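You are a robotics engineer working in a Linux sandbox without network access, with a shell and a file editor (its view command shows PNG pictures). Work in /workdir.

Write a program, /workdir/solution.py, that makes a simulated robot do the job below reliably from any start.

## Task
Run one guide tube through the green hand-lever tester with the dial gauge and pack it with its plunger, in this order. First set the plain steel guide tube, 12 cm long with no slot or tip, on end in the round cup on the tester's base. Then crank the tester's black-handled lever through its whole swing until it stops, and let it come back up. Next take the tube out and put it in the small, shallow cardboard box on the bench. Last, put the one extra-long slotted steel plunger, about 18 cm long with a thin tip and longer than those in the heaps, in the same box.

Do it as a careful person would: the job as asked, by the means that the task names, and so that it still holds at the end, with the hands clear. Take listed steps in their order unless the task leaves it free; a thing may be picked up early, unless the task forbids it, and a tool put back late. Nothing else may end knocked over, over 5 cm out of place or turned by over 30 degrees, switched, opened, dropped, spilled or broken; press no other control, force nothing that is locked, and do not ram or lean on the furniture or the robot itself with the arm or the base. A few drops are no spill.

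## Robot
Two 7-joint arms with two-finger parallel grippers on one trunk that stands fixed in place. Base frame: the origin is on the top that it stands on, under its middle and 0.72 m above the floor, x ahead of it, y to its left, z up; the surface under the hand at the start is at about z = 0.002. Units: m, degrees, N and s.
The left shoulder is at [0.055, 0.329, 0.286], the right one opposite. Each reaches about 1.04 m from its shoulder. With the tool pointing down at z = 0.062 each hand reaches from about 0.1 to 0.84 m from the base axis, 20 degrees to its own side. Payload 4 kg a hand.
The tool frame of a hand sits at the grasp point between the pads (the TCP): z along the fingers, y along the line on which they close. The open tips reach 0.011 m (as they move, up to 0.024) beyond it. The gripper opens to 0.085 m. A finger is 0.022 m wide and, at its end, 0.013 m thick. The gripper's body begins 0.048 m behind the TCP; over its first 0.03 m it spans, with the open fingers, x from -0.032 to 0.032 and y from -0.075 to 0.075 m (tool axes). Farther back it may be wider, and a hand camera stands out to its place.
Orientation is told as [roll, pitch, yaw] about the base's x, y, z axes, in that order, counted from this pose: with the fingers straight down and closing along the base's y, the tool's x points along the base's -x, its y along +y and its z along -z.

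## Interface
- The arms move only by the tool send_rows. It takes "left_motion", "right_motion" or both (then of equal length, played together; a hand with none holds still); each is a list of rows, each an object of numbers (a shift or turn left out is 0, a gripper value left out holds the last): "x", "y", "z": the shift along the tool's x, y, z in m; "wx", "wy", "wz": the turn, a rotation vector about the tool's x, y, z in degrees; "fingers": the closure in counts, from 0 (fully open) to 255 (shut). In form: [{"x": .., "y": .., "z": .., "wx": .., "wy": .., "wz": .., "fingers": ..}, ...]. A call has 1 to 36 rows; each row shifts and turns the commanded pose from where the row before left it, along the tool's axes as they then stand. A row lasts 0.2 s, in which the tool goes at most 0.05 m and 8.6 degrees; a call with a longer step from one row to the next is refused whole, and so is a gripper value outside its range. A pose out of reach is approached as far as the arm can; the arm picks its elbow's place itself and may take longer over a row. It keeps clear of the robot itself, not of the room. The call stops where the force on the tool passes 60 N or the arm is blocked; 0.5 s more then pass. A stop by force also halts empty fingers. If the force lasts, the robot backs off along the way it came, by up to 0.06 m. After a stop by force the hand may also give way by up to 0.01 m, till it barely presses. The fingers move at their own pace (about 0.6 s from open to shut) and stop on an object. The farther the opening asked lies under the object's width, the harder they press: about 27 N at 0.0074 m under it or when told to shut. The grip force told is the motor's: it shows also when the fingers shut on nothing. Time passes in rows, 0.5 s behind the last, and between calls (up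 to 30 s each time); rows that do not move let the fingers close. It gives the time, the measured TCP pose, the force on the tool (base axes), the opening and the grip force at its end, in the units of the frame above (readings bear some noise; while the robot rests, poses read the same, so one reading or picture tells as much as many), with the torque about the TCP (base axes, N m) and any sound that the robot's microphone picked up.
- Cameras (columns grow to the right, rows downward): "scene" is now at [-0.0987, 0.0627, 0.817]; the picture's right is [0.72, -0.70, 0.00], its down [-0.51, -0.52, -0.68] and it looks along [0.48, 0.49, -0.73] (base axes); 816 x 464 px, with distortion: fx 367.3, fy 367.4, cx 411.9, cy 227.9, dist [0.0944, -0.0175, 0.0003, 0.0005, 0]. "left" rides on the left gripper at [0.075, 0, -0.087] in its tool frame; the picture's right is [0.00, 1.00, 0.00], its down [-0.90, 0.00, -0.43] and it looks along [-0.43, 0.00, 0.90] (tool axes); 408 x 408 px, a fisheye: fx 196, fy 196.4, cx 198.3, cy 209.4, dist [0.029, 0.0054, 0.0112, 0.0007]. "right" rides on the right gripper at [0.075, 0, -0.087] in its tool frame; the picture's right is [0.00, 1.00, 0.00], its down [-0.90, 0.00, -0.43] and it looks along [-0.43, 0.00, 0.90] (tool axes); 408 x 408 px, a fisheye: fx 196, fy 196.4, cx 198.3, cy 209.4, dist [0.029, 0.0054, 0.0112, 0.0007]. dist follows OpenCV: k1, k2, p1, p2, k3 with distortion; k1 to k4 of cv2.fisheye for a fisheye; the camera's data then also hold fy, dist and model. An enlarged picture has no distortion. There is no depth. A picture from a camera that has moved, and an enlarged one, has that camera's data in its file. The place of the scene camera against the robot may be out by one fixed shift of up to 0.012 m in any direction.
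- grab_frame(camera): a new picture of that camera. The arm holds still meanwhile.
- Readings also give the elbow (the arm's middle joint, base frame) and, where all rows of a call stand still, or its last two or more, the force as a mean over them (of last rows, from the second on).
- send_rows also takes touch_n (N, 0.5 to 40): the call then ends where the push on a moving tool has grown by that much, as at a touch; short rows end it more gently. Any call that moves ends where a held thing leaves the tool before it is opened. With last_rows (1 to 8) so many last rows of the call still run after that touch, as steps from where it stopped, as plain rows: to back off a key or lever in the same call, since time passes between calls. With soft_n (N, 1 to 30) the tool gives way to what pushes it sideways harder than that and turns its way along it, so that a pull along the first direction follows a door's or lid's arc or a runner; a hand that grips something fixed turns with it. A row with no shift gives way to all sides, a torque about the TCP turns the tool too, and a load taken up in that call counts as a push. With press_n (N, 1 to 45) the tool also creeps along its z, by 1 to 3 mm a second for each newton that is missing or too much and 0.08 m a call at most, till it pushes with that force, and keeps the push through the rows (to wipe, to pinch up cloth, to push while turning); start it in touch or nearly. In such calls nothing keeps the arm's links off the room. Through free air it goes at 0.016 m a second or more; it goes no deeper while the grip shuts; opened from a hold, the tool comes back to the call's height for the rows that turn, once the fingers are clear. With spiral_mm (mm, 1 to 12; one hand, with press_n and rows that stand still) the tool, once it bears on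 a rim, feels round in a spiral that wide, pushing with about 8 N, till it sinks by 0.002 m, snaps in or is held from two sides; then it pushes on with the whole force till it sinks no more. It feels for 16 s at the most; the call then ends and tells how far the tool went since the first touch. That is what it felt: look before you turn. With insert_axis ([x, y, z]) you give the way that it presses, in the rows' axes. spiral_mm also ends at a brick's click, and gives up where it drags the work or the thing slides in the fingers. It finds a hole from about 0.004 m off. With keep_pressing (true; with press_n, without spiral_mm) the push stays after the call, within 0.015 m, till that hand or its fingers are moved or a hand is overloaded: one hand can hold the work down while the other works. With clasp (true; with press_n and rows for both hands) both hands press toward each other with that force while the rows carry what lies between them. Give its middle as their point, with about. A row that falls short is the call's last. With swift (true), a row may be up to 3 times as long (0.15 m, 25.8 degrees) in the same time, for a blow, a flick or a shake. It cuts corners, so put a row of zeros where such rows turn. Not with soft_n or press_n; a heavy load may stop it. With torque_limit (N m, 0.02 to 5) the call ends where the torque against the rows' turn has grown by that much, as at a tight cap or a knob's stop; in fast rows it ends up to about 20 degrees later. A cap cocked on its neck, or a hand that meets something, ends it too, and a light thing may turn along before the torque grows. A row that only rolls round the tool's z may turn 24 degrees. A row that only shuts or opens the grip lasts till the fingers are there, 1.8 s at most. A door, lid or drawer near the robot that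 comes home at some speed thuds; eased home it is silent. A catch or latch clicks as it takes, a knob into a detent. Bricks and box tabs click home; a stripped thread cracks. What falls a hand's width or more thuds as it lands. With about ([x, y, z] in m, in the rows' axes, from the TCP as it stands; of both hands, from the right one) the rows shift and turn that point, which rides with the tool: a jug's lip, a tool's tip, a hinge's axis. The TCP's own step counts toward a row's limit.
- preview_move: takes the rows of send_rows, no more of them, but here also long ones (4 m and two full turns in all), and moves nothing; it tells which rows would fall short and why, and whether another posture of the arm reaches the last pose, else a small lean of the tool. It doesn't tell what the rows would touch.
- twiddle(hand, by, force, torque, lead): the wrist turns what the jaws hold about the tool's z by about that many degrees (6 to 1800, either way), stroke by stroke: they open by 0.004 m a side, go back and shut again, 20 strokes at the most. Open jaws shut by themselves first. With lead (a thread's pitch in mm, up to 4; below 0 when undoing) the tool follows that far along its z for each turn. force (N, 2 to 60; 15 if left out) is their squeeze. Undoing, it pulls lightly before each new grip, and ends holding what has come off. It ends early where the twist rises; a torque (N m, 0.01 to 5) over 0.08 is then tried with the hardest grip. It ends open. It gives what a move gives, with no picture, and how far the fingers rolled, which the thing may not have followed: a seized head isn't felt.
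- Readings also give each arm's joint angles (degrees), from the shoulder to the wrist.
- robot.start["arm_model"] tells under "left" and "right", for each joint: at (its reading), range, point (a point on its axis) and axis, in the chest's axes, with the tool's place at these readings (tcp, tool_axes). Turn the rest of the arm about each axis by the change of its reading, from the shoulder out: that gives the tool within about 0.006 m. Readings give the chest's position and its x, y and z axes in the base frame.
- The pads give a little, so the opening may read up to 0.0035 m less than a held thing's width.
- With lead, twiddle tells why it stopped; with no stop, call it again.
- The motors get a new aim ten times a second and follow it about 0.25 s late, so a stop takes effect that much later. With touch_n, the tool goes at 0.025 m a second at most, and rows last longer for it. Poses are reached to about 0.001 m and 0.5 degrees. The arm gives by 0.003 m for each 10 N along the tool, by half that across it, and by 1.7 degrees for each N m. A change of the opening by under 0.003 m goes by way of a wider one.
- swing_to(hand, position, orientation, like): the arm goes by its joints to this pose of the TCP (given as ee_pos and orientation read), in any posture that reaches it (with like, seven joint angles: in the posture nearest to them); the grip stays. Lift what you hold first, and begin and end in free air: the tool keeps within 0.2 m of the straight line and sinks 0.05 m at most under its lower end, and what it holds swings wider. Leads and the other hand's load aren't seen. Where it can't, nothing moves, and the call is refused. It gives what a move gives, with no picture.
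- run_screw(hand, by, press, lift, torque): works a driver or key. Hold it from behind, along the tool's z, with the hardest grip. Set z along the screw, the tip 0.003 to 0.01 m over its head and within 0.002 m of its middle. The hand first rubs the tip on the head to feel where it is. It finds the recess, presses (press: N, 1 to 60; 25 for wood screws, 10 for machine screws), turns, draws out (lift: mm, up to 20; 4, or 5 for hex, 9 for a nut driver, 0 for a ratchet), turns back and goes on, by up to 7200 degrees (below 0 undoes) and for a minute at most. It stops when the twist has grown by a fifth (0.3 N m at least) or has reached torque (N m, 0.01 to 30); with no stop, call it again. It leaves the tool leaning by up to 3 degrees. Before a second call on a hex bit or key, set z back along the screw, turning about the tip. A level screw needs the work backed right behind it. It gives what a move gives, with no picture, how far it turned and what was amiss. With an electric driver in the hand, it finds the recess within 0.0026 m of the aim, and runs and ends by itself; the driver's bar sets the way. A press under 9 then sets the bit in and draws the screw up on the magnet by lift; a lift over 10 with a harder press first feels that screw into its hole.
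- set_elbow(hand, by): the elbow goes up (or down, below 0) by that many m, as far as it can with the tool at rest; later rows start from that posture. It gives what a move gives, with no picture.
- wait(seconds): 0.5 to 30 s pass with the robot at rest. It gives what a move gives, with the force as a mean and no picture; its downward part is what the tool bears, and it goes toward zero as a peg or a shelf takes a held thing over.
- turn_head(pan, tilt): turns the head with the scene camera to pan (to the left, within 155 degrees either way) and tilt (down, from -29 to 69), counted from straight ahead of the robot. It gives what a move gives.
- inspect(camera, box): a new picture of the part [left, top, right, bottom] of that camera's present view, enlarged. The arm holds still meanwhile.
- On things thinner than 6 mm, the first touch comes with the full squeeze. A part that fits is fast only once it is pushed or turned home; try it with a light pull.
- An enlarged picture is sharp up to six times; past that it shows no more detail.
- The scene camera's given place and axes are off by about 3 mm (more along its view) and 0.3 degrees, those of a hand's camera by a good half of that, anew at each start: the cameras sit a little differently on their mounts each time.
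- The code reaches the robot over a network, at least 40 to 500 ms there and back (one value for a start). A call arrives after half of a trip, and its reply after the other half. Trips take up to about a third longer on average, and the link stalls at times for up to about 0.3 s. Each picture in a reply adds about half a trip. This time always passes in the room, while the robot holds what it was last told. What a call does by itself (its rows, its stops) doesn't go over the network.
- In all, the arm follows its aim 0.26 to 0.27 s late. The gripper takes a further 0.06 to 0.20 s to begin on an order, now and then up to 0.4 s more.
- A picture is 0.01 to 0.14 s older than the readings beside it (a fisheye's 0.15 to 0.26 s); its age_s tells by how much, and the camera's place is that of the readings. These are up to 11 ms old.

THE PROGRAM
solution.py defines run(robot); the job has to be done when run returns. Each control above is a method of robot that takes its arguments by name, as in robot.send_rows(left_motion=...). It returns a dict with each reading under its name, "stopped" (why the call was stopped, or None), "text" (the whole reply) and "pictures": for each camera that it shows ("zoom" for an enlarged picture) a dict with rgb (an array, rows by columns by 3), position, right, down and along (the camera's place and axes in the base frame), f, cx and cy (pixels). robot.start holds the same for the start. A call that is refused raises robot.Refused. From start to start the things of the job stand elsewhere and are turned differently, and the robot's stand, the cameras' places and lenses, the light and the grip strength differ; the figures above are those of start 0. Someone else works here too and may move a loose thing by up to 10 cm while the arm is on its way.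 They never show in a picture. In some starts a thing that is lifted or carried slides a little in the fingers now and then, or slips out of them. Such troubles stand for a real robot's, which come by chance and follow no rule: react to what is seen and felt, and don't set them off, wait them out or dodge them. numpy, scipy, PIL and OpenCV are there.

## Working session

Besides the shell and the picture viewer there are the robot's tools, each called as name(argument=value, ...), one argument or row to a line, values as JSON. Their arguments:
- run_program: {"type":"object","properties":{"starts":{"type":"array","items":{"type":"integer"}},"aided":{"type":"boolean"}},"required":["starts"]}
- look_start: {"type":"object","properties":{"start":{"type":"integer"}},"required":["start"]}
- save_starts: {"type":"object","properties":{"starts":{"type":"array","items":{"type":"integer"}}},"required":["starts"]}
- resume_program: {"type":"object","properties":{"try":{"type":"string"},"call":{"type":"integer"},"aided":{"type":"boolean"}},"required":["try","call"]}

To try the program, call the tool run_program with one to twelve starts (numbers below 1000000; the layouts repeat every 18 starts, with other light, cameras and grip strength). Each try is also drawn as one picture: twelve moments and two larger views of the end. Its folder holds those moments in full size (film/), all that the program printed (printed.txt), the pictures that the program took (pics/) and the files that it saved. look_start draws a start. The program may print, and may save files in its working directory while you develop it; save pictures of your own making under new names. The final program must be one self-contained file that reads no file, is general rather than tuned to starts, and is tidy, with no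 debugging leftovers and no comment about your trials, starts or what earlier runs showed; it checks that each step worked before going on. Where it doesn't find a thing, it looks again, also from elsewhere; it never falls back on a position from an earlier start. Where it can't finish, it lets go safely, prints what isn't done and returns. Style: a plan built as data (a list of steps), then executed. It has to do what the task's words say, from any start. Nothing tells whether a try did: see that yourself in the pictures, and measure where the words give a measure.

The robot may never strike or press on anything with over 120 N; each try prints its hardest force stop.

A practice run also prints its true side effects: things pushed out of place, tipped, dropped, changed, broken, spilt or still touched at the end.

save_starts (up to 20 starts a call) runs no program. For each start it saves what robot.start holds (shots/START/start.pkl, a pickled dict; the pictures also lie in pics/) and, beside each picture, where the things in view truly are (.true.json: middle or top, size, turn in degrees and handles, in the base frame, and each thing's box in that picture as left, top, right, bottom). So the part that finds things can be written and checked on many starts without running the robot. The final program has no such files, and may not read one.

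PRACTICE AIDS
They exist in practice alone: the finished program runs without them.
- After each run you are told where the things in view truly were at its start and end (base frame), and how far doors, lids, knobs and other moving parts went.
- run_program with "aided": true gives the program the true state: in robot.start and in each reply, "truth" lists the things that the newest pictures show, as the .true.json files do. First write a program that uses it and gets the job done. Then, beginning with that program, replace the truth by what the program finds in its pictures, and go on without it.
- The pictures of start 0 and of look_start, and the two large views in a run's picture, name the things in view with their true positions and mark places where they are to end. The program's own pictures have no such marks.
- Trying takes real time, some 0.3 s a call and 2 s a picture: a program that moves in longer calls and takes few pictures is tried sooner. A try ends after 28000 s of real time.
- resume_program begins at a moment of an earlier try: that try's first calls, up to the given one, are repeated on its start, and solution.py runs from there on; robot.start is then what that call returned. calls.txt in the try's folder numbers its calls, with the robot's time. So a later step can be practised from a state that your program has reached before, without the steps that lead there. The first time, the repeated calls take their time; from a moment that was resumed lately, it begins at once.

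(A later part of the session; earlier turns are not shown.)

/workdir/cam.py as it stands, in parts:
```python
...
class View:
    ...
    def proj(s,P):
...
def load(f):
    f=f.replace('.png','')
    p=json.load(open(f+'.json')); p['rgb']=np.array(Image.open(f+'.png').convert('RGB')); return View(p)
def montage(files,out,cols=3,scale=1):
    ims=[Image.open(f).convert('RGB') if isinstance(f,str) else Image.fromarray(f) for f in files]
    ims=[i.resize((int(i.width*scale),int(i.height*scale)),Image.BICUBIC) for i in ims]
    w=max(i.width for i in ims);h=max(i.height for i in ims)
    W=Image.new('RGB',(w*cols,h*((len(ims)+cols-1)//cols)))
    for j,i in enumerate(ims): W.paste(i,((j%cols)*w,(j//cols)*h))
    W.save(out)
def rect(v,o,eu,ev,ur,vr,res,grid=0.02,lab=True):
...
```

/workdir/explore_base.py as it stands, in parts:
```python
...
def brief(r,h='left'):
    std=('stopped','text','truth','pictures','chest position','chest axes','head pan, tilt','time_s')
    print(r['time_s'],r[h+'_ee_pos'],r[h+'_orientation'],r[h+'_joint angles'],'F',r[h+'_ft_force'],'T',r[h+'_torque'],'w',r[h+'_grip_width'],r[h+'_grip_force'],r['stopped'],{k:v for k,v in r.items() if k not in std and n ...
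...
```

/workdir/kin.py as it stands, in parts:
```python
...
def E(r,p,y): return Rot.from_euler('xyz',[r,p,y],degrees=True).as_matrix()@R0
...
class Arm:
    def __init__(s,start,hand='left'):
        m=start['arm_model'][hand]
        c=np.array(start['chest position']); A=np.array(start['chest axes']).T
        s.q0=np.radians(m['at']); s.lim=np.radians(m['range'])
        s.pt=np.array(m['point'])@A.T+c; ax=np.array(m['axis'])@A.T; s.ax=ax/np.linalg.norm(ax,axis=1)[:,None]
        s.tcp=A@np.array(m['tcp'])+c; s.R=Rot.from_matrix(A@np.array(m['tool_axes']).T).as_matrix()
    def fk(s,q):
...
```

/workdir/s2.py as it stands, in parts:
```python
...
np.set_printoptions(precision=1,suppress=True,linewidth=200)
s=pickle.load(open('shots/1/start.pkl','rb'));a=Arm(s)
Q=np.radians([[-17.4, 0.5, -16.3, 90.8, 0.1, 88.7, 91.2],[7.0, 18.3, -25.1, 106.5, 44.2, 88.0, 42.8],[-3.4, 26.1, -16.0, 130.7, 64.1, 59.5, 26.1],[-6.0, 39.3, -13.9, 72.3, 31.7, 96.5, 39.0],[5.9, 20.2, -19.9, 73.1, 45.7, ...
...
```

run_program(
  starts=[1],
)

```text
start 1: the program ran to its end; ended at 24 s after 19 calls; force stops 0; side effects: tester lever was not taken as far as it goes; picture: runs/004_start1/film.png
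truly, at the start (base frame, m): guide tube middle [0.341, 0.31, 0.007], turned 90.0 degrees; tester's cup top [0.36, 0.635, 0.039], turned 90.0 degrees; tester lever middle [0.303, 0.677, 0.445], turned to -0.0 degrees (shut 0.0, open 80.0); pack box top [0.654, 0.417, 0.004], turned -88.0 degrees; long plunger middle [0.23, 0.343, 0.01], turned -90.0 degrees; tester ram middle [0.36, 0.635, 0.334], slid to -0.0 (shut 0.0, open 0.06); slotted plunger middle [0.393, -0.326, 0.019], turned 73.0 degrees; slotted plunger middle [0.391, -0.233, 0.029], turned -85.0 degrees; slotted plunger middle [0.409, -0.445, 0.04], turned 60.0 degrees; slotted plunger middle [0.381, -0.373, 0.011], turned -55.0 degrees; small striker middle [0.454, -0.275, 0.025], turned -49.0 degrees; wide chrome muzzle middle [0.409, -0.512, 0.053], turned 156.0 degrees; slotted plunger middle [0.298, -0.303, 0.011], turned 135.0 degrees; small striker middle [0.299, -0.369, 0.008], turned -94.0 degrees; small striker middle [0.519, -0.372, 0.042], turned -109.0 degrees; slotted plunger middle [0.346, -0.274, 0.011], turned -19.0 degrees
truly, at the end (base frame, m): guide tube middle [0.341, 0.31, 0.007], turned 90.0 degrees; tester's cup top [0.36, 0.635, 0.039], turned 90.0 degrees; tester lever middle [0.303, 0.677, 0.445], turned to -0.0 degrees (shut 0.0, open 80.0); pack box top [0.654, 0.417, 0.004], turned -88.0 degrees; long plunger middle [0.23, 0.343, 0.01], turned -90.0 degrees; slotted plunger middle [0.393, -0.326, 0.019], turned 73.0 degrees; slotted plunger middle [0.391, -0.233, 0.029], turned -85.0 degrees; slotted plunger middle [0.381, -0.373, 0.011], turned -55.0 degrees; slotted plunger middle [0.409, -0.445, 0.04], turned 60.0 degrees; small striker middle [0.454, -0.275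, 0.025], turned -49.0 degrees; red sleeve middle [0.343, -0.039, 0.053], turned -100.0 degrees; wide chrome muzzle middle [0.409, -0.512, 0.053], turned 156.0 degrees; slotted plunger middle [0.298, -0.303, 0.011], turned 135.0 degrees; small striker middle [0.299, -0.369, 0.008], turned -94.0 degrees; slotted plunger middle [0.346, -0.274, 0.011], turned -19.0 degrees; small striker middle [0.519, -0.372, 0.042], turned -109.0 degrees
truly, parts that move: tester lever turns from 0 (shut) to 80 (open) degrees: -0 at the start, -0 to -0 on the way, -0 at the end; tester ram slides from 0 (shut) to 60 (open) mm: -0 at the start, -0 to -0 on the way, -0 at the end; punch plunger slides from 0 (shut) to 18 (open) mm: -0 at the start, -0 to -0 on the way, -0 at the end
5.7 [0.3734, 0.3358, 0.3903] [0.1, 0.1, 89.8] [-14.5, 0.3, -13.2, 91.0, 0.0, 88.8, 91.5] F [0.2, 0.2, -0.2] T [0.02, 0.02, 0.02] w 0.085 0.1 None {}
8.3 [0.4509, 0.1504, 0.3578] [-0.2, 0.2, 90.3] [7.8, 17.6, -23.8, 77.7, 7.0, 85.9, 58.6] F [0.1, -0.3, 0.5] T [0.01, 0.02, -0.05] w 0.085 0.1 None {}
13.8 [0.3998, 0.05, 0.42] [0.1, 70.1, 90.2] [-55.4, 52.7, -100.9, 111.5, -9.5, 34.5, 68.0] F [-0.7, -0.3, -0.2] T [0.0, 0.0, 0.02] w 0.085 0.0 None {}
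16.8 [0.3729, -0.3347, 0.3882] [-0.3, -0.3, 61.0] [126.6, -52.2, 50.6, 93.3, 44.0, 117.4, 175.2] F [-0.6, -0.5, 1.0] T [0.0, 0.0, -0.02] w 0.0853 0.1 None {'right hand out of reach, approached as far as the arm can': 'row 10 (row 10: joint 6, 7 at its end (1 is at the shoulder); short by 0.001 m and 7.0 degrees)'}
18.2 [0.372, -0.3344, 0.3883] [-0.3, -0.3, 60.9] [126.5, -52.1, 50.6, 93.4, 43.8, 117.3, 175.0] F [0.1, 1.0, 0.5] T [0.01, 0.0, 0.02] w 0.0483 0.2 None {}
19.3 [0.372, -0.3344, 0.3883] [-0.3, -0.3, 60.9] [126.5, -52.1, 50.6, 93.4, 43.8, 117.3, 175.0] F [0.2, 0.5, -0.1] T [0.02, 0.01, -0.01] w 0.0352 0.2 None {}
20.4 [0.372, -0.3344, 0.3883] [-0.3, -0.3, 60.9] [126.5, -52.1, 50.6, 93.4, 43.8, 117.3, 175.0] F [-1.0, 0.0, -0.2] T [0.0, -0.02, -0.04] w 0.0184 0.0 None {}
21.5 [0.372, -0.3344, 0.3882] [-0.3, -0.3, 60.9] [126.5, -52.1, 50.6, 93.4, 43.8, 117.3, 175.0] F [0.3, -1.4, -0.4] T [0.0, -0.02, 0.03] w 0.0 27.1 None {}
```

```bash
cd /workdir; ls runs/004_start1/pics/*.png; python3 -c "
from cam import *
import glob
f=sorted(glob.glob('runs/004_start1/pics/*.png'))
f=[x for x in f if '000_' not in x]
ims=[np.array(Image.open(x).convert('RGB'))[:408,:408] if 'scene' not in x else np.array(Image.open(x).convert('RGB'))[:408,250:658] for x in f]
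ims=[(255*(i/255.)**0.6).astype(np.uint8) for i in ims]
montage(ims,'pics/m.png',4)
"
```

```text
runs/004_start1/pics/000_left.png
runs/004_start1/pics/000_right.png
runs/004_start1/pics/000_scene.png
runs/004_start1/pics/006_left.png
runs/004_start1/pics/007_zoom.png
runs/004_start1/pics/008_zoom.png
runs/004_start1/pics/010_zoom.png
runs/004_start1/pics/011_zoom.png
runs/004_start1/pics/013_zoom.png
runs/004_start1/pics/016_zoom.png
runs/004_start1/pics/018_zoom.png
runs/004_start1/pics/020_zoom.png
runs/004_start1/pics/022_scene.png
```

View /workdir/pics/m.png

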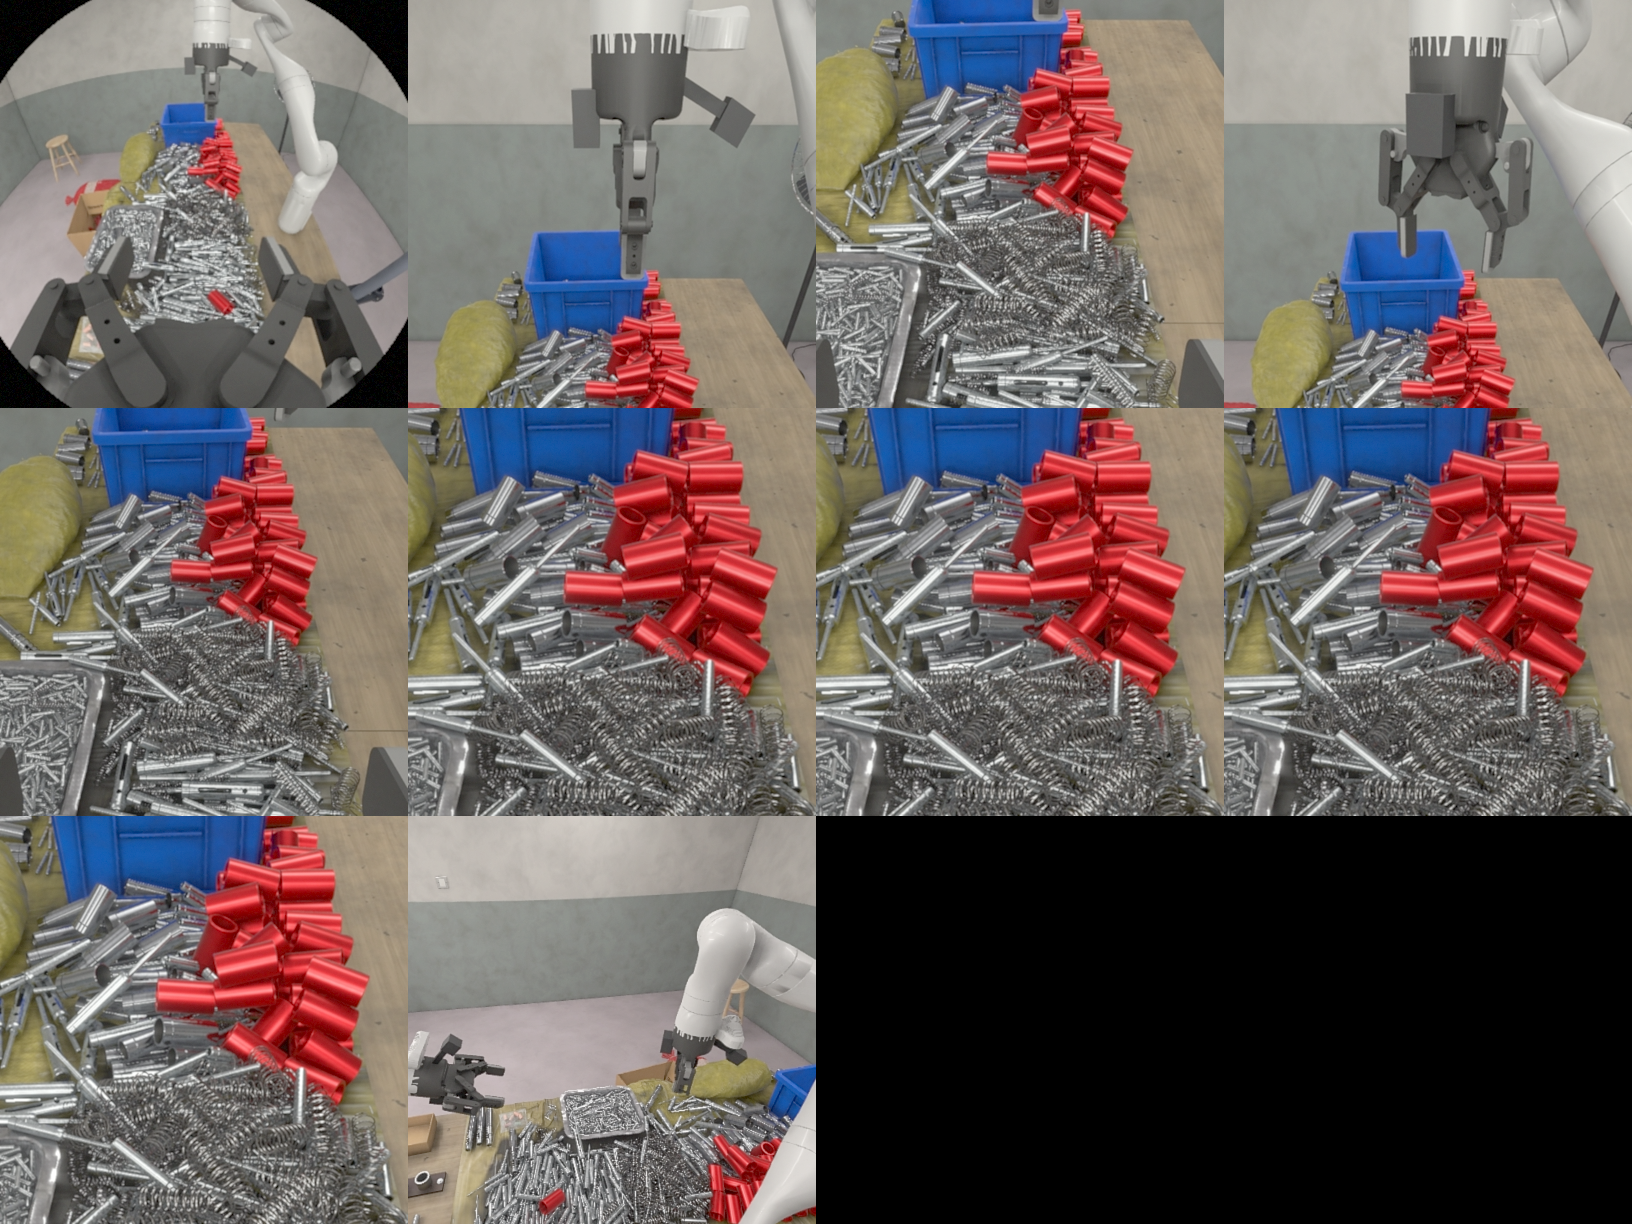

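```bash
cd /workdir; python3 -c "
from cam import *
from kin import *
d='runs/004_start1/pics/'
a=rect(load(d+'007_zoom'),(0.3738,-0.3354,0.3901),(-1,0,0),(0,0,1),(-0.1,0.14),(-0.04,0.24),0.0004,0.01*2)
R=E(-0.3,-0.3,61)
b=rect(load(d+'010_zoom'),(0.3729,-0.3347,0.3882),R[:,1],(0,0,1),(-0.12,0.12),(-0.04,0.24),0.0004)
montage([a,b],'pics/m.png',2)
d='runs/003_start1/pics/'
def tri(*obs):
    A=np.zeros((3,3));b=np.zeros(3)
    for f,P in obs:
        v=load(d+f); r=np.array(P)-v.o; r/=np.linalg.norm(r); M=np.eye(3)-np.outer(r,r);A+=M;b+=M@v.o
    return np.linalg.solve(A,b).round(4)
print('post',tri(('023_zoom',(.486,.406,.007)),('003_left',(.51,.392,.01))))
print('ring',tri(('023_zoom',(.4835,.312,.007)),('003_left',(.493,.314,.01))))
print('ring2',tri(('023_zoom',(.4835,.443,.007)),('003_left',(.491,.435,.01))))
print(load(d+'003_left').o)
"
```

```text
post [0.4829 0.3655 0.1   ]
ring [0.4826 0.3103 0.0495]
ring2 [0.483  0.4233 0.0399]
[0.3737 0.2604 0.4764]
```

View /workdir/pics/m.png

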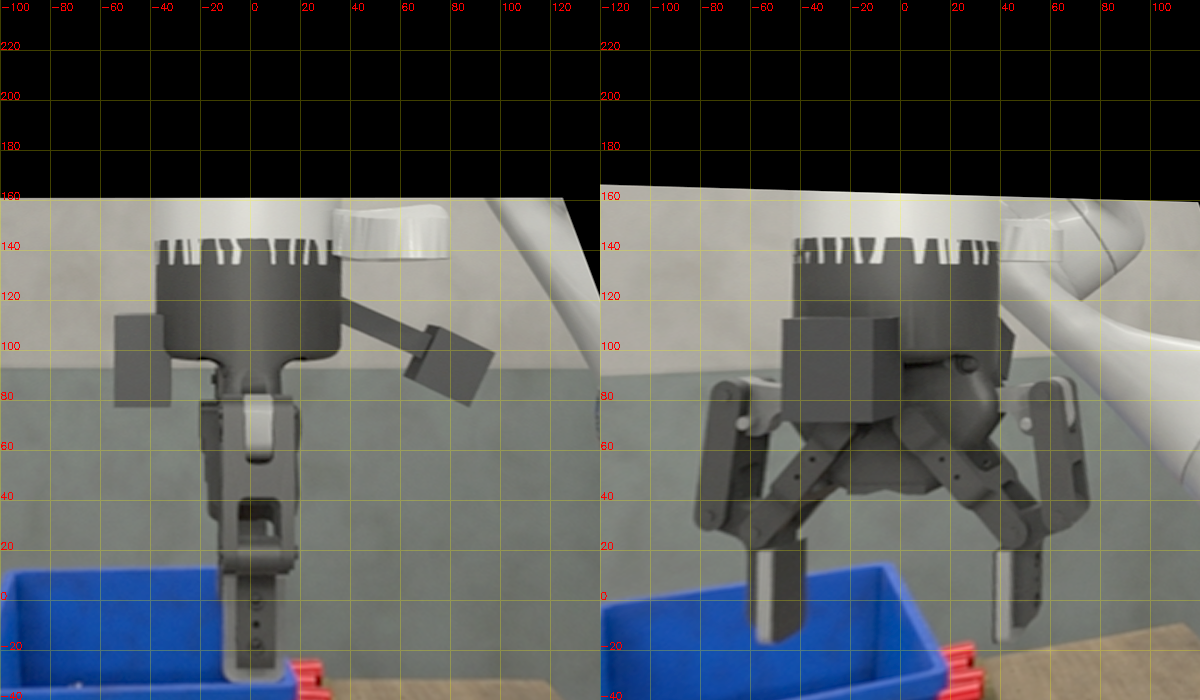

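```bash
cd /workdir; mkdir -p src; cat > src/a_kin.py <<'E'
import numpy as np
from scipy.spatial.transform import Rotation

UP = np.array([0.0, 0.0, 1.0])
FINGERS_DOWN = np.diag([-1.0, 1.0, -1.0])


def unit(v):
    v = np.asarray(v, float)
    return v / np.linalg.norm(v, axis=-1, keepdims=True)


def turn(axis, degrees):
    return Rotation.from_rotvec(np.radians(degrees) * np.asarray(axis, float)).as_matrix()


def heading(degrees):
    return np.array([np.cos(np.radians(degrees)), np.sin(np.radians(degrees)), 0.0])


def frame(origin, axes=None):
    T = np.eye(4)
    T[:3, 3] = origin
    if axes is not None:
        T[:3, :3] = axes
    return T


def carry_points(T, points):
    return np.asarray(points, float) @ T[:3, :3].T + T[:3, 3]


def shifted(T, by):
    return frame(T[:3, 3] + by, T[:3, :3])


def tool_axes(roll, pitch, yaw):
    return Rotation.from_euler("xyz", [roll, pitch, yaw], degrees=True).as_matrix() @ FINGERS_DOWN


def between(a, b, count):
    """count poses on the straight way from a (left out) to b."""
    share = np.arange(1, count + 1)[:, None] / count
    twist = Rotation.from_matrix(a[:3, :3].T @ b[:3, :3]).as_rotvec()
    poses = np.tile(np.eye(4), (count, 1, 1))
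    poses[:, :3, :3] = a[:3, :3] @ Rotation.from_rotvec(share * twist).as_matrix()
    poses[:, :3, 3] = a[:3, 3] + share * (b[:3, 3] - a[:3, 3])
    return poses


def gap(a, b):
    """Distance (m) and angle (degrees) between two poses."""
    angle = Rotation.from_matrix(a[:3, :3].T @ b[:3, :3]).magnitude()
    return np.linalg.norm(a[:3, 3] - b[:3, 3]), np.degrees(angle)


def subdivide(start, corners, step, step_degrees):
    poses = []
    for corner in corners:
        far, angle = gap(start, corner)
        poses.extend(between(start, corner, int(max(1, np.ceil(far / step), np.ceil(angle / step_degrees)))))
        start = corner
    return np.array(poses)


class Arm:
    def __init__(self, start, hand):
        model = start["arm_model"][hand]
        chest = frame(start["chest position"], np.array(start["chest axes"]).T)
        self.zero = np.radians(model["at"])
        self.limits = np.radians(model["range"])
        self.points = carry_points(chest, model["point"])
        self.axes = unit(np.array(model["axis"]) @ chest[:3, :3].T)
        self.cross = np.array([np.cross(np.eye(3), axis) for axis in self.axes])
        self.tool = chest @ frame(model["tcp"], Rotation.from_matrix(np.array(model["tool_axes"]).T).as_matrix())
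        tool, points, _ = self.forward(np.zeros((1, 7)))
        self.straight = tool[0, :3, :3]
        self.foot = points[0, 0] * [1, 1, 0]
        self.shoulder = self.foot + UP * points[0, 1, 2]
        self.upper, self.fore, self.wrist = np.diff([*points[0, [1, 3, 5], 2], tool[0, 2, 3]])

    def forward(self, q):
        n = len(q)
        R, t = np.tile(np.eye(3), (n, 1, 1)), np.zeros((n, 3))
        points, axes = np.empty((n, 7, 3)), np.empty((n, 7, 3))
        angle = (q - self.zero)[:, :, None, None]
        turns = np.eye(3) + np.sin(angle) * self.cross + (1 - np.cos(angle)) * (self.cross @ self.cross)
        for j in range(7):
            points[:, j], axes[:, j] = R @ self.points[j] + t, R @ self.axes[j]
            R = R @ turns[:, j]
            t = points[:, j] - R @ self.points[j]
        tool = np.tile(np.eye(4), (n, 1, 1))
        tool[:, :3, :3], tool[:, :3, 3] = R @ self.tool[:3, :3], R @ self.tool[:3, 3] + t
        return tool, points, axes

    def settle(self, q, goals, rounds):
        for _ in range(rounds):
            tool, points, axes = self.forward(q)
            miss = np.c_[goals[:, :3, 3] - tool[:, :3, 3],
                         0.5 * np.cross(tool[:, :3, :3], goals[:, :3, :3], axis=1).sum(2)]
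            J = np.concatenate([np.cross(axes, tool[:, None, :3, 3] - points), axes], 2)
            step = (J @ np.linalg.solve(J.transpose(0, 2, 1) @ J + 1e-4 * np.eye(6), miss[..., None]))[..., 0]
            q = q + step / np.maximum(1, np.abs(step).max(1, keepdims=True) / 0.3)
        return q, np.linalg.norm(miss, axis=1) < 0.004

    def track(self, q, paths):
        ways, followed = [], np.ones(len(q), bool)
        for k in range(paths.shape[1]):
            q, there = self.settle(q, paths[:, k], 3)
            ways.append(q)
            followed &= there
        return np.stack(ways, 1), followed

    def margin(self, q):
        """Degrees left to the nearest joint limit."""
        return np.degrees(np.minimum(q - self.limits[:, 0], self.limits[:, 1] - q).min(-1))

    def postures(self, poses, swings=range(-75, 76, 15)):
        """Joint angles that reach the poses, for several swings of the elbow and both wrist flips."""
        index = np.repeat(np.arange(len(poses)), len(swings))
        swing = np.radians(np.tile(swings, len(poses)))[:, None]
        goal = np.array(poses)[index]
        line = goal[:, :3, 3] - self.wrist * goal[:, :3, 2] - self.shoulder
        far = np.linalg.norm(line, axis=1)
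        line = unit(line)
        side = unit(np.cross(UP, line))
        side = np.cos(swing) * side + np.sin(swing) * np.cross(line, side)
        bend = np.arccos(np.clip((far**2 - self.upper**2 - self.fore**2) / (2 * self.upper * self.fore), -1, 1))
        lift = np.arctan2(self.fore * np.sin(bend), self.upper + self.fore * np.cos(bend))[:, None]
        along = np.cos(lift) * line + np.sin(lift) * np.cross(line, side)
        upper = np.stack([np.cross(side, along), side, along], 2)
        fore = upper @ Rotation.from_rotvec(bend[:, None] * [0, 1, 0]).as_matrix()
        shoulder, other = zyz(upper)
        shoulder = np.where(np.abs(shoulder[:, 2:]) <= np.abs(other[:, 2:]), shoulder, other) * [-1, 1, 1]
        wrists = zyz(fore.transpose(0, 2, 1) @ goal[:, :3, :3] @ self.straight.T)
        q = np.vstack([np.c_[shoulder, bend, wrist] for wrist in wrists])
        index = np.tile(index, 2)
        q, there = self.settle(q, np.array(poses)[index], 6)
        good = there & (self.margin(q) > 2)
        return q[good], index[good]


def zyz(R):
    """Both sets of z-y-z angles of rotation matrices."""
    tilt = np.arccos(np.clip(R[:, 2, 2], -1, 1))
    return [np.c_[np.arctan2(s * R[:, 1, 2], s * R[:, 0, 2]), s * tilt, np.arctan2(s * R[:, 2, 1], -s * R[:, 2, 0])]
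            for s in (1, -1)]


def block(place, low, high, rounding=0.0):
    low, high = np.array(low, float), np.array(high, float)
    return place @ frame((low + high) / 2), (high - low) / 2 - rounding, rounding


def distance_to(blocks, points):
    nearest = np.full(points.shape[:-1], 1.0)
    for place, half, rounding in blocks:
        out = np.abs((points - place[:3, 3]) @ place[:3, :3]) - half
        d = np.linalg.norm(np.maximum(out, 0), axis=-1) + np.minimum(out.max(-1), 0) - rounding
        nearest = np.minimum(nearest, d)
    return nearest


def tip_reach(opening):
    return 0.011 + 0.0133 * np.sqrt(max(0.0, 1 - (opening / 0.086) ** 2)) ** 1.6


def hand_spheres(opening):
    half, tip = opening / 2, tip_reach(opening)
    spheres = [(0, 0, z, 0.041) for z in (-0.125, -0.15, -0.18, -0.21, -0.245, -0.28)]
    spheres += [(0.08, 0, -0.094, 0.022), (0.055, 0, -0.108, 0.012), (0, 0, -0.07, 0.026)]
    spheres += [(0.06, y, -0.147, 0.021) for y in (-0.03, 0, 0.03)]
    spheres += [(-0.043, y, z, 0.014) for y in (-0.01, 0.01) for z in (-0.086, -0.105)]
    for s in (-1, 1):
        spheres += [(x, s * (half + 0.0065), tip - z, 0.007) for x in (-0.006, 0.006) for z in (0.006, 0.018, 0.03)]
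        spheres += [(0, s * (half + 0.019), tip - 0.052, 0.019), (0, s * (half / 2 + 0.03), tip / 2 - 0.06, 0.02),
                    (0, s * (half / 4 + 0.042), -0.078, 0.02), (0.018, s * 0.018, -0.11, 0.018), (-0.018, s * 0.018, -0.11, 0.018)]
    return np.array(spheres)
E
cat > s3.py <<'E'
exec(open('src/a_kin.py').read())
import pickle,time
np.set_printoptions(precision=3,suppress=True,linewidth=200)
s=pickle.load(open('shots/1/start.pkl','rb'));arm=Arm(s,'left')
def scene(cx,cy,lever=True):
    T=frame((cx,cy,0))
    B=[block(T,(-.128,-.065,-.05),(.058,.065,.025)),block(T,(-.12,-.027,0),(-.068,.027,.37)),block(T,(-.12,-.04,.287),(.042,.045,.373)),
       block(T,(-.015,-.015,.224),(.015,.015,.44)),block(T,(-.02,-.02,-.05),(.02,.02,.064)),
       block(T,(.095,-.373,-.05),(.151,-.12,.015)),block(T,(.104,-.344,-.05),(.142,-.306,.05)),block(T,(.105,-.288,-.05),(.141,-.252,.1)),block(T,(.1,-.235,-.05),(.146,-.14,.04)),
       block(T,(-.15,-1.2,-.05),(.4,-.45,.06))]
    if lever: B.append(block(T@frame((-.045,.042,.329),turn((0,1,0),-5.6)),(-.013,-.013,0),(.013,.013,.225),.012))
    return B
def clearance(Q,B,opening):
    sh=Q.shape[:-1];Q=Q.reshape(-1,7)
    T,P,_=arm.forward(Q);H=hand_spheres(opening)
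    hp=H[:,:3]@T[:,:3,:3].transpose(0,2,1)+T[:,None,:3,3]
    own=[block(frame(arm.foot),(-.05,-.05,-.1),(.05,.05,.34),.05)]
    hand=(distance_to(B+own,hp)-H[:,3]).min(1)
    u=np.linspace(0,1,9)[None,:,None]
    ap=np.concatenate([P[:,1:2]+u*(P[:,3:4]-P[:,1:2]),P[:,3:4]+u*(P[:,5:6]-P[:,3:4])],1)
    link=(np.minimum(distance_to(B,ap),ap[...,2])-0.06).min(1)
    return hand.reshape(sh),link.reshape(sh)
def rod_grasp(point,axis,tilt,roll,flip):
    # tool leans so that it points along axis
    y=np.cross(UP,axis); z=np.cos(np.radians(tilt))*-UP+np.sin(np.radians(tilt))*axis
    R=np.c_[np.cross(y,z),y,z]
    if R[:,0]@axis*flip<0: R=R*[-1,-1,1]
    return frame(point,turn(axis,roll)@R)
if __name__=='__main__':
  for cx in (.31,.36):
    for cy in (.535,.585,.635):
        B=scene(cx,cy); print('=====',cx,cy)
        def report(name,poses,labels,opening,top=3,B=B):
            q,i=arm.postures(poses)
            if not len(q): print(name,'none');return
            h,l=clearance(q,B,opening);m=arm.margin(q)
            sc=np.minimum(np.minimum(m,25)/25,np.minimum(h/.02,l/.06))
            seen=[]
            for k in np.argsort(-sc):
                if i[k] in seen: continue
                seen.append(i[k]);print(name,labels[i[k]],'m %.0f hand %.3f link %.3f'%(m[k],h[k],l[k]),np.degrees(q[k]).round())
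                if len(seen)>=top:break
        L=[(t,r) for t in (20,) for r in (-6,0,6)]
        report('tube',[rod_grasp((cx+.005,cy-.325,.027),heading(180),t,r,1) for t,r in L],L,.04)
        L=[(t,a) for t in (20,) for a in (60,75,90,105,120,135)]
        report('cup',[frame((cx,cy,.12)-.02*heading(a),tool_axes(0,t-90,a)) for t,a in L],L,.04,6)
        for t in (25,35,45):
            L=[(t,r,f,o) for r in (-8,0,8) for f in (1,-1) for o in (-.03,-.05)]
            report('plunger',[rod_grasp((cx-.13,cy-.292+o-.02*np.sin(np.radians(t)),.028),heading(90),t,r,f) for t,r,f,o in L],L,.04,2)
E
time python3 s3.py
```

```text
===== 0.31 0.535
tube (20, -6) m 29 hand 0.030 link 0.089 [ -5.  49. -41. 116.  33.  51. 121.]
tube (20, 0) m 27 hand 0.024 link 0.080 [-10.  49. -42. 118.  31.  46. 128.]
tube (20, 6) m 22 hand 0.017 link 0.145 [  59.   64.   73.  123.  -61.   79. -127.]
cup (20, 120) m 31 hand 0.032 link 0.067 [ 42.  66.  50. 114.  16.  55.  49.]
cup (20, 135) m 30 hand 0.036 link 0.092 [  2.  57.   0. 101.  40.  87.  15.]
cup (20, 105) m 20 hand 0.033 link 0.069 [ -9.  61. -34. 125.  67.  97. -12.]
cup (20, 90) m 8 hand 0.017 link 0.044 [-11.  70. -47. 137.  73. 109. -26.]
plunger (25, 8, 1, -0.05) m 16 hand 0.021 link 0.126 [ 14.  78. -81. 129.  62.  86. 134.]
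plunger (25, 8, 1, -0.03) m 12 hand 0.037 link 0.122 [ 12.  78. -81. 133.  63.  85. 133.]
plunger (35, 8, 1, -0.03) m 20 hand 0.020 link 0.132 [ 18.  81. -77. 125.  58.  92. 134.]
plunger (35, 0, 1, -0.03) m 17 hand 0.021 link 0.137 [ 23.  81. -78. 128.  60.  94. 123.]
plunger (45, 0, 1, -0.03) m 22 hand 0.001 link 0.127 [113.  72.  65. 123. 144. -66.  71.]
plunger (45, -8, 1, -0.03) m 21 hand -0.000 link 0.125 [ 118.   72.   65.  124.  -36.   62. -118.]
===== 0.31 0.585
tube (20, -6) m 26 hand 0.030 link 0.121 [-13.  48. -42. 119.  37.  50. 125.]
tube (20, 0) m 24 hand 0.024 link 0.110 [-18.  48. -42. 121.  34.  46. 132.]
tube (20, 6) m 23 hand 0.017 link 0.097 [ -23.   48.  -42.  122. -150.  -43.  -39.]
cup (20, 120) m 30 hand 0.032 link 0.067 [ 35.  66.  50. 115.  22.  50.  48.]
cup (20, 135) m 32 hand 0.036 link 0.092 [ -4.  57.   0. 101.  46.  85.  17.]
cup (20, 105) m 18 hand 0.033 link 0.069 [-17.  61. -34. 127.  74.  98. -10.]
cup (20, 90) m 5 hand 0.017 link 0.036 [-21.  70. -47. 140.  82. 112. -23.]
plunger (25, 8, 1, -0.05) m 8 hand 0.021 link 0.165 [  8.  78. -81. 137.  63.  85. 132.]
plunger (25, 8, 1, -0.03) m 5 hand 0.037 link 0.160 [  6.  78. -81. 140.  64.  84. 131.]
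plunger (35, 8, 1, -0.03) m 12 hand 0.020 link 0.159 [ 13.  81. -77. 133.  60.  91. 131.]
plunger (35, 0, 1, -0.03) m 9 hand 0.021 link 0.161 [ 19.  81. -78. 136.  62.  92. 119.]
plunger (45, 0, 1, -0.03) m 15 hand 0.001 link 0.127 [  82.   50.   20.  130.    5.   43. -159.]
plunger (45, -8, 1, -0.03) m 12 hand -0.000 link 0.125 [116.  72.  65. 133. 141. -55.  69.]
===== 0.31 0.635
tube (20, -6) m 24 hand 0.030 link 0.080 [-30.  57. -58. 121.  51.  61. 116.]
tube (20, 0) m 23 hand 0.024 link 0.059 [-35.  57. -58. 122.  49.  57. 124.]
tube (20, 6) m 23 hand 0.017 link 0.113 [-31.  48. -42. 122.  32.  45. 147.]
cup (20, 120) m 29 hand 0.032 link 0.067 [-18.  56. -18. 113.  68.  88.   5.]
cup (20, 135) m 42 hand 0.036 link 0.092 [  1.  58.  18. 100.  42.  75.  28.]
cup (20, 105) m 18 hand 0.033 link 0.069 [-26.  61. -34. 127.  82.  99.  -7.]
cup (20, 90) m 3 hand 0.017 link 0.094 [-24.  63. -33. 142.  93. 101. -17.]
plunger none
plunger (35, 8, 1, -0.03) m 4 hand 0.020 link 0.159 [  7.  82. -77. 141.  62.  90. 129.]
plunger (35, 0, 1, -0.05) m 4 hand 0.004 link 0.161 [ 16.  81. -77. 141.  63.  91. 117.]
plunger (45, 0, 1, -0.03) m 7 hand 0.001 link 0.127 [  64.   50.    0.  138. -150.  -38.   -5.]
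plunger (45, -8, 1, -0.03) m 3 hand -0.000 link 0.125 [118.  83.  75. 142. 128. -57.  91.]
===== 0.36 0.535
tube (20, -6) m 38 hand 0.030 link 0.091 [ -6.  51. -40. 107.  32.  56. 127.]
tube (20, 0) m 36 hand 0.024 link 0.081 [-10.  51. -40. 109.  29.  52. 134.]
tube (20, 6) m 26 hand 0.017 link 0.156 [  40.   48.   42.  113.  -44.   59. -149.]
cup (20, 105) m 28 hand 0.033 link 0.069 [ 14.  54.   0. 117.  58.  75.   9.]
cup (20, 135) m 37 hand 0.036 link 0.092 [21. 64. 34. 91. 21. 80. 41.]
cup (20, 120) m 40 hand 0.032 link 0.067 [ 45.  75.  63. 105.   1.  60.  67.]
cup (20, 90) m 16 hand 0.017 link 0.082 [ -6.  61. -34. 129.  77.  98. -11.]
plunger (25, 8, 1, -0.05) m 21 hand 0.021 link 0.120 [  8.  78. -81. 124.  64.  91. 144.]
plunger (25, 8, 1, -0.03) m 18 hand 0.037 link 0.113 [  5.  78. -81. 127.  64.  90. 144.]
plunger (35, 8, 1, -0.03) m 24 hand 0.020 link 0.140 [  15.   71.  -66.  121. -123.  -85.  -29.]
plunger (35, 0, 1, -0.03) m 21 hand 0.021 link 0.149 [ 19.  71. -67. 124.  60.  86. 140.]
plunger (45, 0, 1, -0.03) m 26 hand 0.001 link 0.127 [109.  82.  77. 119. 137. -73.  85.]
plunger (45, 8, 1, -0.03) m 29 hand -0.000 link 0.125 [105.  82.  76. 116. 138. -77.  92.]
===== 0.36 0.585
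tube (20, -6) m 35 hand 0.030 link 0.121 [-13.  51. -40. 110.  35.  56. 131.]
tube (20, 0) m 34 hand 0.024 link 0.111 [-17.  50. -41. 111.  31.  52. 138.]
tube (20, 6) m 22 hand 0.017 link 0.098 [ -22.   50.  -41.  112. -153.  -49.  -34.]
cup (20, 105) m 27 hand 0.033 link 0.069 [  7.  53.   0. 118.  66.  73.   8.]
cup (20, 135) m 34 hand 0.036 link 0.092 [ 6. 61. 17. 91. 36. 83. 31.]
cup (20, 120) m 39 hand 0.032 link 0.067 [ 39.  75.  63. 106.   4.  54.  67.]
cup (20, 90) m 13 hand 0.017 link 0.095 [-15.  61. -34. 132.  85.  99.  -9.]
plunger (25, 8, 1, -0.05) m 14 hand 0.021 link 0.150 [  1.  78. -81. 131.  65.  90. 144.]
plunger (25, 8, 1, -0.03) m 11 hand 0.037 link 0.134 [ -2.  78. -81. 134.  66.  90. 144.]
plunger (35, 8, 1, -0.03) m 17 hand 0.020 link 0.159 [  6.  81. -77. 128.  62.  97. 142.]
plunger (35, 0, 1, -0.03) m 13 hand 0.021 link 0.161 [ 11.  81. -78. 132.  64.  98. 130.]
plunger (45, 0, 1, -0.03) m 17 hand 0.001 link 0.127 [107.  82.  76. 128. 135. -65.  93.]
plunger (45, 8, 1, -0.03) m 20 hand -0.000 link 0.125 [102.  82.  76. 125. -44.  70. -81.]
===== 0.36 0.635
tube (20, -6) m 33 hand 0.030 link 0.147 [-20.  50. -41. 112.  38.  56. 135.]
tube (20, 0) m 32 hand 0.024 link 0.132 [-24.  50. -41. 112.  34.  53. 143.]
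tube (20, 6) m 30 hand 0.017 link 0.156 [  36.   55.   58.  115.  -49.   67. -127.]
cup (20, 105) m 26 hand 0.033 link 0.069 [ -1.  53.   0. 119.  73.  72.   8.]
cup (20, 135) m 28 hand 0.036 link 0.092 [-9. 60.  0. 89. 50. 89. 25.]
cup (20, 120) m 40 hand 0.032 link 0.067 [ 33.  75.  63. 105.   7.  49.  68.]
cup (20, 90) m 12 hand 0.017 link 0.085 [-24.  61. -34. 133.  94. 100.  -6.]
plunger (25, 8, 1, -0.05) m 7 hand 0.021 link 0.155 [ -6.  78. -81. 138.  67.  90. 145.]
plunger (25, 8, 1, -0.03) m 5 hand 0.037 link 0.134 [-10.  78. -81. 140.  67.  90. 145.]
plunger (35, 8, 1, -0.03) m 10 hand 0.020 link 0.159 [ -1.  81. -77. 135.  64.  97. 141.]
plunger (35, 0, 1, -0.03) m 6 hand 0.021 link 0.161 [  5.  81. -77. 139.  66.  97. 129.]
plunger (45, 0, 1, -0.03) m 10 hand 0.001 link 0.127 [103.  82.  76. 135. -49.  57. -78.]
plunger (45, -8, 1, -0.03) m 10 hand -0.000 link 0.125 [  15.   86.  -73.  135. -116. -103.  -64.]
real	0m1.256s
user	0m1.273s
sys	0m0.107s
```

```bash
cd /workdir; cat > s4.py <<'E'
from s3 import *
def lever_grasp(r,az,pitch,flip):
    # in lever frame: z along the lever, y the hinge axis
    h=heading(az); z=np.cos(np.radians(pitch))*h-np.sin(np.radians(pitch))*UP; y=np.cross(UP,h)
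    R=np.c_[np.cross(y,z),y,z]
    if R[2,0]*flip<0: R=R*[-1,-1,1]
    return frame((0,0,r)+0.003*z,R)
for cx in (.31,.36):
    for cy in (.535,.585,.635):
        B=scene(cx,cy,False); print('=====',cx,cy)
        L=[(az,p,f) for az in range(45,200,15) for p in (-20,0,20,40) for f in (1,-1)]
        th=np.linspace(-5.6,78,15)
        paths=np.array([[frame((cx-.045,cy+.042,.329),turn((0,1,0),t))@lever_grasp(.18,*l) for t in th] for l in L])
        q,i=arm.postures(paths[:,0])
        W,ok=arm.track(q,paths[i])
        h,l=clearance(W,B,.03);h=h.min(1);l=l.min(1);m=arm.margin(W).min(1)
        sc=np.minimum(np.minimum(m,25)/25,np.minimum(h/.02,l/.06))-10*~ok
        seen=[]
        for k in np.argsort(-sc):
            if i[k] in seen: continue
            seen.append(i[k]);print(L[i[k]],'m %.0f hand %.3f link %.3f'%(m[k],h[k],l[k]),np.degrees(W[k,0]).round(),np.degrees(W[k,-1]).round())
            if len(seen)>=9:break
E
time python3 s4.py
```

```text
===== 0.31 0.535
(90, 20, 1) m 25 hand 0.041 link 0.151 [-66. -30. -41. 120.  50.  58. -90.] [-146.  -50. -126.   95.   49.   74.  -42.]
(90, 20, -1) m 25 hand 0.028 link 0.153 [ -80.  -38.  -42.  120. -142.  -47.  -77.] [-142.  -55. -117.   95. -138.  -69.  -36.]
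(105, 20, 1) m 25 hand 0.040 link 0.152 [ -78.  -19.  -61.  111.   54.   79. -103.] [-150.  -59. -129.   94.   54.   81.  -54.]
(105, 20, -1) m 28 hand 0.028 link 0.153 [-90. -28. -61. 111.  45.  68.  87.] [-147.  -62. -122.   94.   50.   77.  129.]
(120, 20, -1) m 30 hand 0.024 link 0.124 [-123.  -47.  -63.  101.   17.   66.  109.] [-145.  -84. -103.   91.   36.   72.  134.]
(120, 20, 1) m 27 hand 0.040 link 0.132 [-118.  -38.  -70.  101.   29.   71.  -83.] [-148.  -77. -112.   91.   45.   77.  -54.]
(75, 40, 1) m 24 hand 0.043 link 0.154 [-102.  -41.  -22.  110.  -24.   57.    4.] [-151.  -69.  -88.   73.   -0.   86.   10.]
(90, 40, 1) m 24 hand 0.047 link 0.154 [-105.  -40.  -33.  105.   -9.   60.  -23.] [-151.  -72.  -95.   73.   11.   85.   -8.]
(135, 20, 1) m 23 hand 0.041 link 0.076 [-137.  -48.  -70.   91.   16.   80.  -74.] [-151.  -93. -102.   86.   38.   80.  -55.]
===== 0.31 0.585
(75, 40, 1) m 26 hand 0.043 link 0.177 [ 30. -34.  23. 110.  63.  88. -81.] [ 16.  47.  46.  74.  36.  91. -19.]
(135, 20, 1) m 26 hand 0.041 link 0.106 [  43.   30.   90.   92. -144.  -85.   86.] [  22.   81.   61.   87. -126.  -88.  111.]
(75, 40, -1) m 26 hand 0.043 link 0.177 [  30.  -34.   23.  110. -117.  -88.  -82.] [  16.   47.   46.   74. -144.  -91.  -19.]
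(105, 20, -1) m 27 hand 0.028 link 0.182 [-110.  -37.  -57.  111.   30.   49.  106.] [-148.  -69. -110.   94.   42.   64.  136.]
(105, 20, 1) m 29 hand 0.040 link 0.179 [-119.  -46.  -53.  111.   11.   44.  -56.] [-146.  -78.  -98.   94.   29.   58.  -33.]
(60, 40, 1) m 28 hand 0.039 link 0.178 [ 29. -43.  22. 112.  62.  82. -67.] [17. 46. 56. 71. 22. 89.  1.]
(90, 20, 1) m 25 hand 0.041 link 0.194 [-95. -38. -41. 120.  29.  34. -64.] [-146.  -58. -110.   95.   39.   60.  -32.]
(90, 20, -1) m 25 hand 0.028 link 0.194 [-95. -38. -41. 120.  29.  34. 116.] [-146.  -58. -110.   95.   39.   60.  148.]
(120, 20, -1) m 25 hand 0.024 link 0.120 [-132.  -47.  -63.  101.   13.   59.  115.] [-150.  -87.  -98.   90.   33.   65.  135.]
===== 0.31 0.635
(75, 40, 1) m 30 hand 0.043 link 0.219 [ 21. -32.  30. 108.  62.  75. -72.] [ 11.  49.  47.  72.  36.  87. -16.]
(90, 40, 1) m 26 hand 0.047 link 0.219 [  26.  -23.   35.  104. -118.  -84.   94.] [  11.   54.   46.   73. -137.  -89.  149.]
(120, 20, -1) m 38 hand 0.024 link 0.136 [  56.   18.   94.  102. -129.  -73.  -99.] [  20.   71.   57.   92. -122.  -78.  -65.]
(90, 40, -1) m 26 hand 0.047 link 0.219 [ 26. -23.  35. 104.  62.  84.  95.] [ 11.  54.  46.  73.  43.  89. 149.]
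(90, 20, 1) m 26 hand 0.041 link 0.194 [-124.  -45.  -42.  119.  -28.   26.   -6.] [-149.  -81.  -80.   95.   -5.   46.    6.]
(135, 20, 1) m 30 hand 0.041 link 0.105 [  33.   31.   87.   90. -145.  -79.   89.] [  16.   83.   63.   85. -126.  -84.  110.]
(120, 20, 1) m 32 hand 0.040 link 0.137 [  49.    7.   74.  102. -119.  -85.   72.] [  18.   69.   52.   92. -119.  -81.  112.]
(75, 40, -1) m 29 hand 0.043 link 0.219 [  21.  -32.   30.  108. -118.  -75.  -72.] [  11.   49.   47.   72. -144.  -87.  -16.]
(60, 40, 1) m 30 hand 0.039 link 0.215 [ 13. -37.  31. 110.  54.  62. -51.] [ 8. 45. 48. 68. 27. 87.  0.]
===== 0.36 0.535
(90, 20, 1) m 26 hand 0.041 link 0.182 [-81. -29. -55. 115.  47.  55. -90.] [-149.  -55. -124.   84.   44.   76.  -35.]
(90, 20, -1) m 26 hand 0.028 link 0.182 [-81. -29. -55. 115.  47.  55.  90.] [-149.  -55. -124.   84.   44.   76.  145.]
(105, 20, -1) m 27 hand 0.028 link 0.182 [-109.  -38.  -67.  104.   29.   61.   99.] [-148.  -70. -114.   83.   40.   76.  141.]
(120, 20, -1) m 25 hand 0.024 link 0.118 [-129.  -48.  -69.   93.   14.   71.  109.] [-149.  -85. -102.   79.   34.   77.  139.]
(120, 20, 1) m 25 hand 0.040 link 0.119 [-129.  -48.  -69.   93.   14.   71.  -71.] [-149.  -85. -102.   79.   34.   77.  -41.]
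(105, 20, 1) m 27 hand 0.040 link 0.182 [-109.  -38.  -67.  104.   29.   61.  -81.] [-148.  -70. -114.   83.   40.   76.  -39.]
(75, 20, 1) m 22 hand 0.041 link 0.184 [-76. -38. -37. 123.  33.  31. -65.] [-147.  -49. -119.   83.   33.   71.  -19.]
(75, 20, -1) m 21 hand 0.028 link 0.184 [ -77.  -38.  -37.  124. -147.  -31.  -65.] [-147.  -49. -119.   84. -147.  -71.  -19.]
(90, 40, 1) m 18 hand 0.047 link 0.170 [-112.  -40.  -43.  100.  -11.   62.  -27.] [-157.  -75.  -94.   59.    8.   94.   -6.]
===== 0.36 0.585
(90, 20, 1) m 28 hand 0.041 link 0.219 [-113.  -46.  -49.  115.    0.   33.  -41.] [-147.  -71.  -97.   84.   18.   60.  -14.]
(120, 20, 1) m 28 hand 0.040 link 0.136 [  51.   20.   79.   96. -132.  -84.   77.] [  22.   71.   53.   81. -124.  -88.  121.]
(120, 20, -1) m 28 hand 0.024 link 0.137 [51. 20. 79. 96. 48. 84. 77.] [ 22.  71.  53.  81.  56.  88. 122.]
(105, 20, 1) m 25 hand 0.040 link 0.175 [-124.  -47.  -60.  105.    9.   48.  -59.] [-150.  -79.  -99.   83.   27.   65.  -30.]
(105, 20, -1) m 25 hand 0.028 link 0.175 [-124.  -47.  -60.  105.    9.   48.  121.] [-150.  -79.  -99.   83.   27.   65.  150.]
(75, 40, 1) m 24 hand 0.043 link 0.192 [ 48. -31.  33. 107.  68.  93. -88.] [17. 58. 60. 61. 23. 93. -7.]
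(90, 20, -1) m 22 hand 0.028 link 0.201 [ 47. -15.  38. 117.  77.  95.  66.] [ 22.  49.  42.  87.  55.  80. 137.]
(75, 20, 1) m 21 hand 0.041 link 0.218 [-94. -38. -36. 124.   3.  19. -32.] [-148.  -57. -103.   83.   18.   61.   -5.]
(75, 20, -1) m 21 hand 0.028 link 0.218 [ -79.  -32.  -35.  124. -139.  -25.  -69.] [-154.  -47. -124.   84. -142.  -68.  -21.]
===== 0.36 0.635
(135, 20, 1) m 28 hand 0.041 link 0.084 [ 27.  42.  91.  81.  22.  80. -81.] [ 16.  89.  73.  73.  46.  84. -57.]
(90, 20, -1) m 28 hand 0.028 link 0.219 [ 38. -15.  41. 117.  81.  83.  70.] [ 17.  50.  42.  86.  58.  75. 137.]
(90, 20, 1) m 28 hand 0.041 link 0.219 [  38.  -15.   41.  117.   81.   83. -110.] [ 17.  50.  42.  86.  58.  75. -43.]
(120, 20, -1) m 32 hand 0.024 link 0.136 [  40.   21.   76.   94. -132.  -77. -100.] [  17.   72.   54.   80. -122.  -84.  -59.]
(120, 20, 1) m 31 hand 0.040 link 0.133 [  43.   30.   92.   95. -143.  -68.   91.] [  20.   77.   63.   80. -129.  -78.  125.]
(75, 40, -1) m 23 hand 0.043 link 0.219 [  22.  -24.   34.  106. -121.  -70.  -74.] [   7.   54.   45.   58. -146.  -94.  -12.]
(75, 40, 1) m 23 hand 0.043 link 0.219 [ 22. -24.  34. 105.  59.  70. -74.] [  7.  54.  45.  58.  34.  94. -12.]
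(60, 40, 1) m 23 hand 0.039 link 0.217 [ 18. -31.  34. 108.  55.  59. -56.] [ 6. 52. 51. 54. 21. 94.  5.]
(75, 20, 1) m 22 hand 0.041 link 0.215 [-114.  -38.  -40.  122.  -49.   19.   22.] [-153.  -75.  -77.   82.  -19.   57.   24.]
real	0m8.784s
user	0m8.103s
sys	0m0.868s
```

```bash
cd /workdir; cat > s5.py <<'E'
from cam import *
import sys
rows=[]
for i in (0,2,3,7):
    v=load(f'shots/{i}/pics/000_left')
    res=0.0015
    us=np.arange(0.08,0.8,res); vs=np.arange(0.76,0.08,-res)
    U,V=np.meshgrid(us,vs); P=np.stack([U,V,0*U+.007],-1)
    m=v.proj(P).astype(np.float32)
    im=cv2.remap(v.rgb,m[...,0],m[...,1],cv2.INTER_LINEAR)
    L=np.log(im.astype(np.float32)+8)
    b=L[...,2]-L[...,0]; g=L[...,1]-(L[...,0]+L[...,2])/2
    sel=(U>0.15)&(U<0.45)&(V>0.3)&(V<0.5)
    b0=np.median(b[sel]);g0=np.median(g[sel]);print(i,b0,g0,np.median(L[sel]))
    f=lambda x,s:cv2.applyColorMap(np.clip(128+x/s*128,0,255).astype(np.uint8),cv2.COLORMAP_JET)[...,::-1]
    rows+=[im,f(b-b0,.6),f(g-g0,.3)]
montage(rows,'pics/m.png',3,0.8)
E
python3 s5.py
```

```text
0 -0.41593647 0.025418282 4.744932
2 -0.32277346 0.031810284 4.7791233
3 -0.25309038 0.0050182343 4.8675346
7 -0.34401274 0.01722145 5.09375
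```

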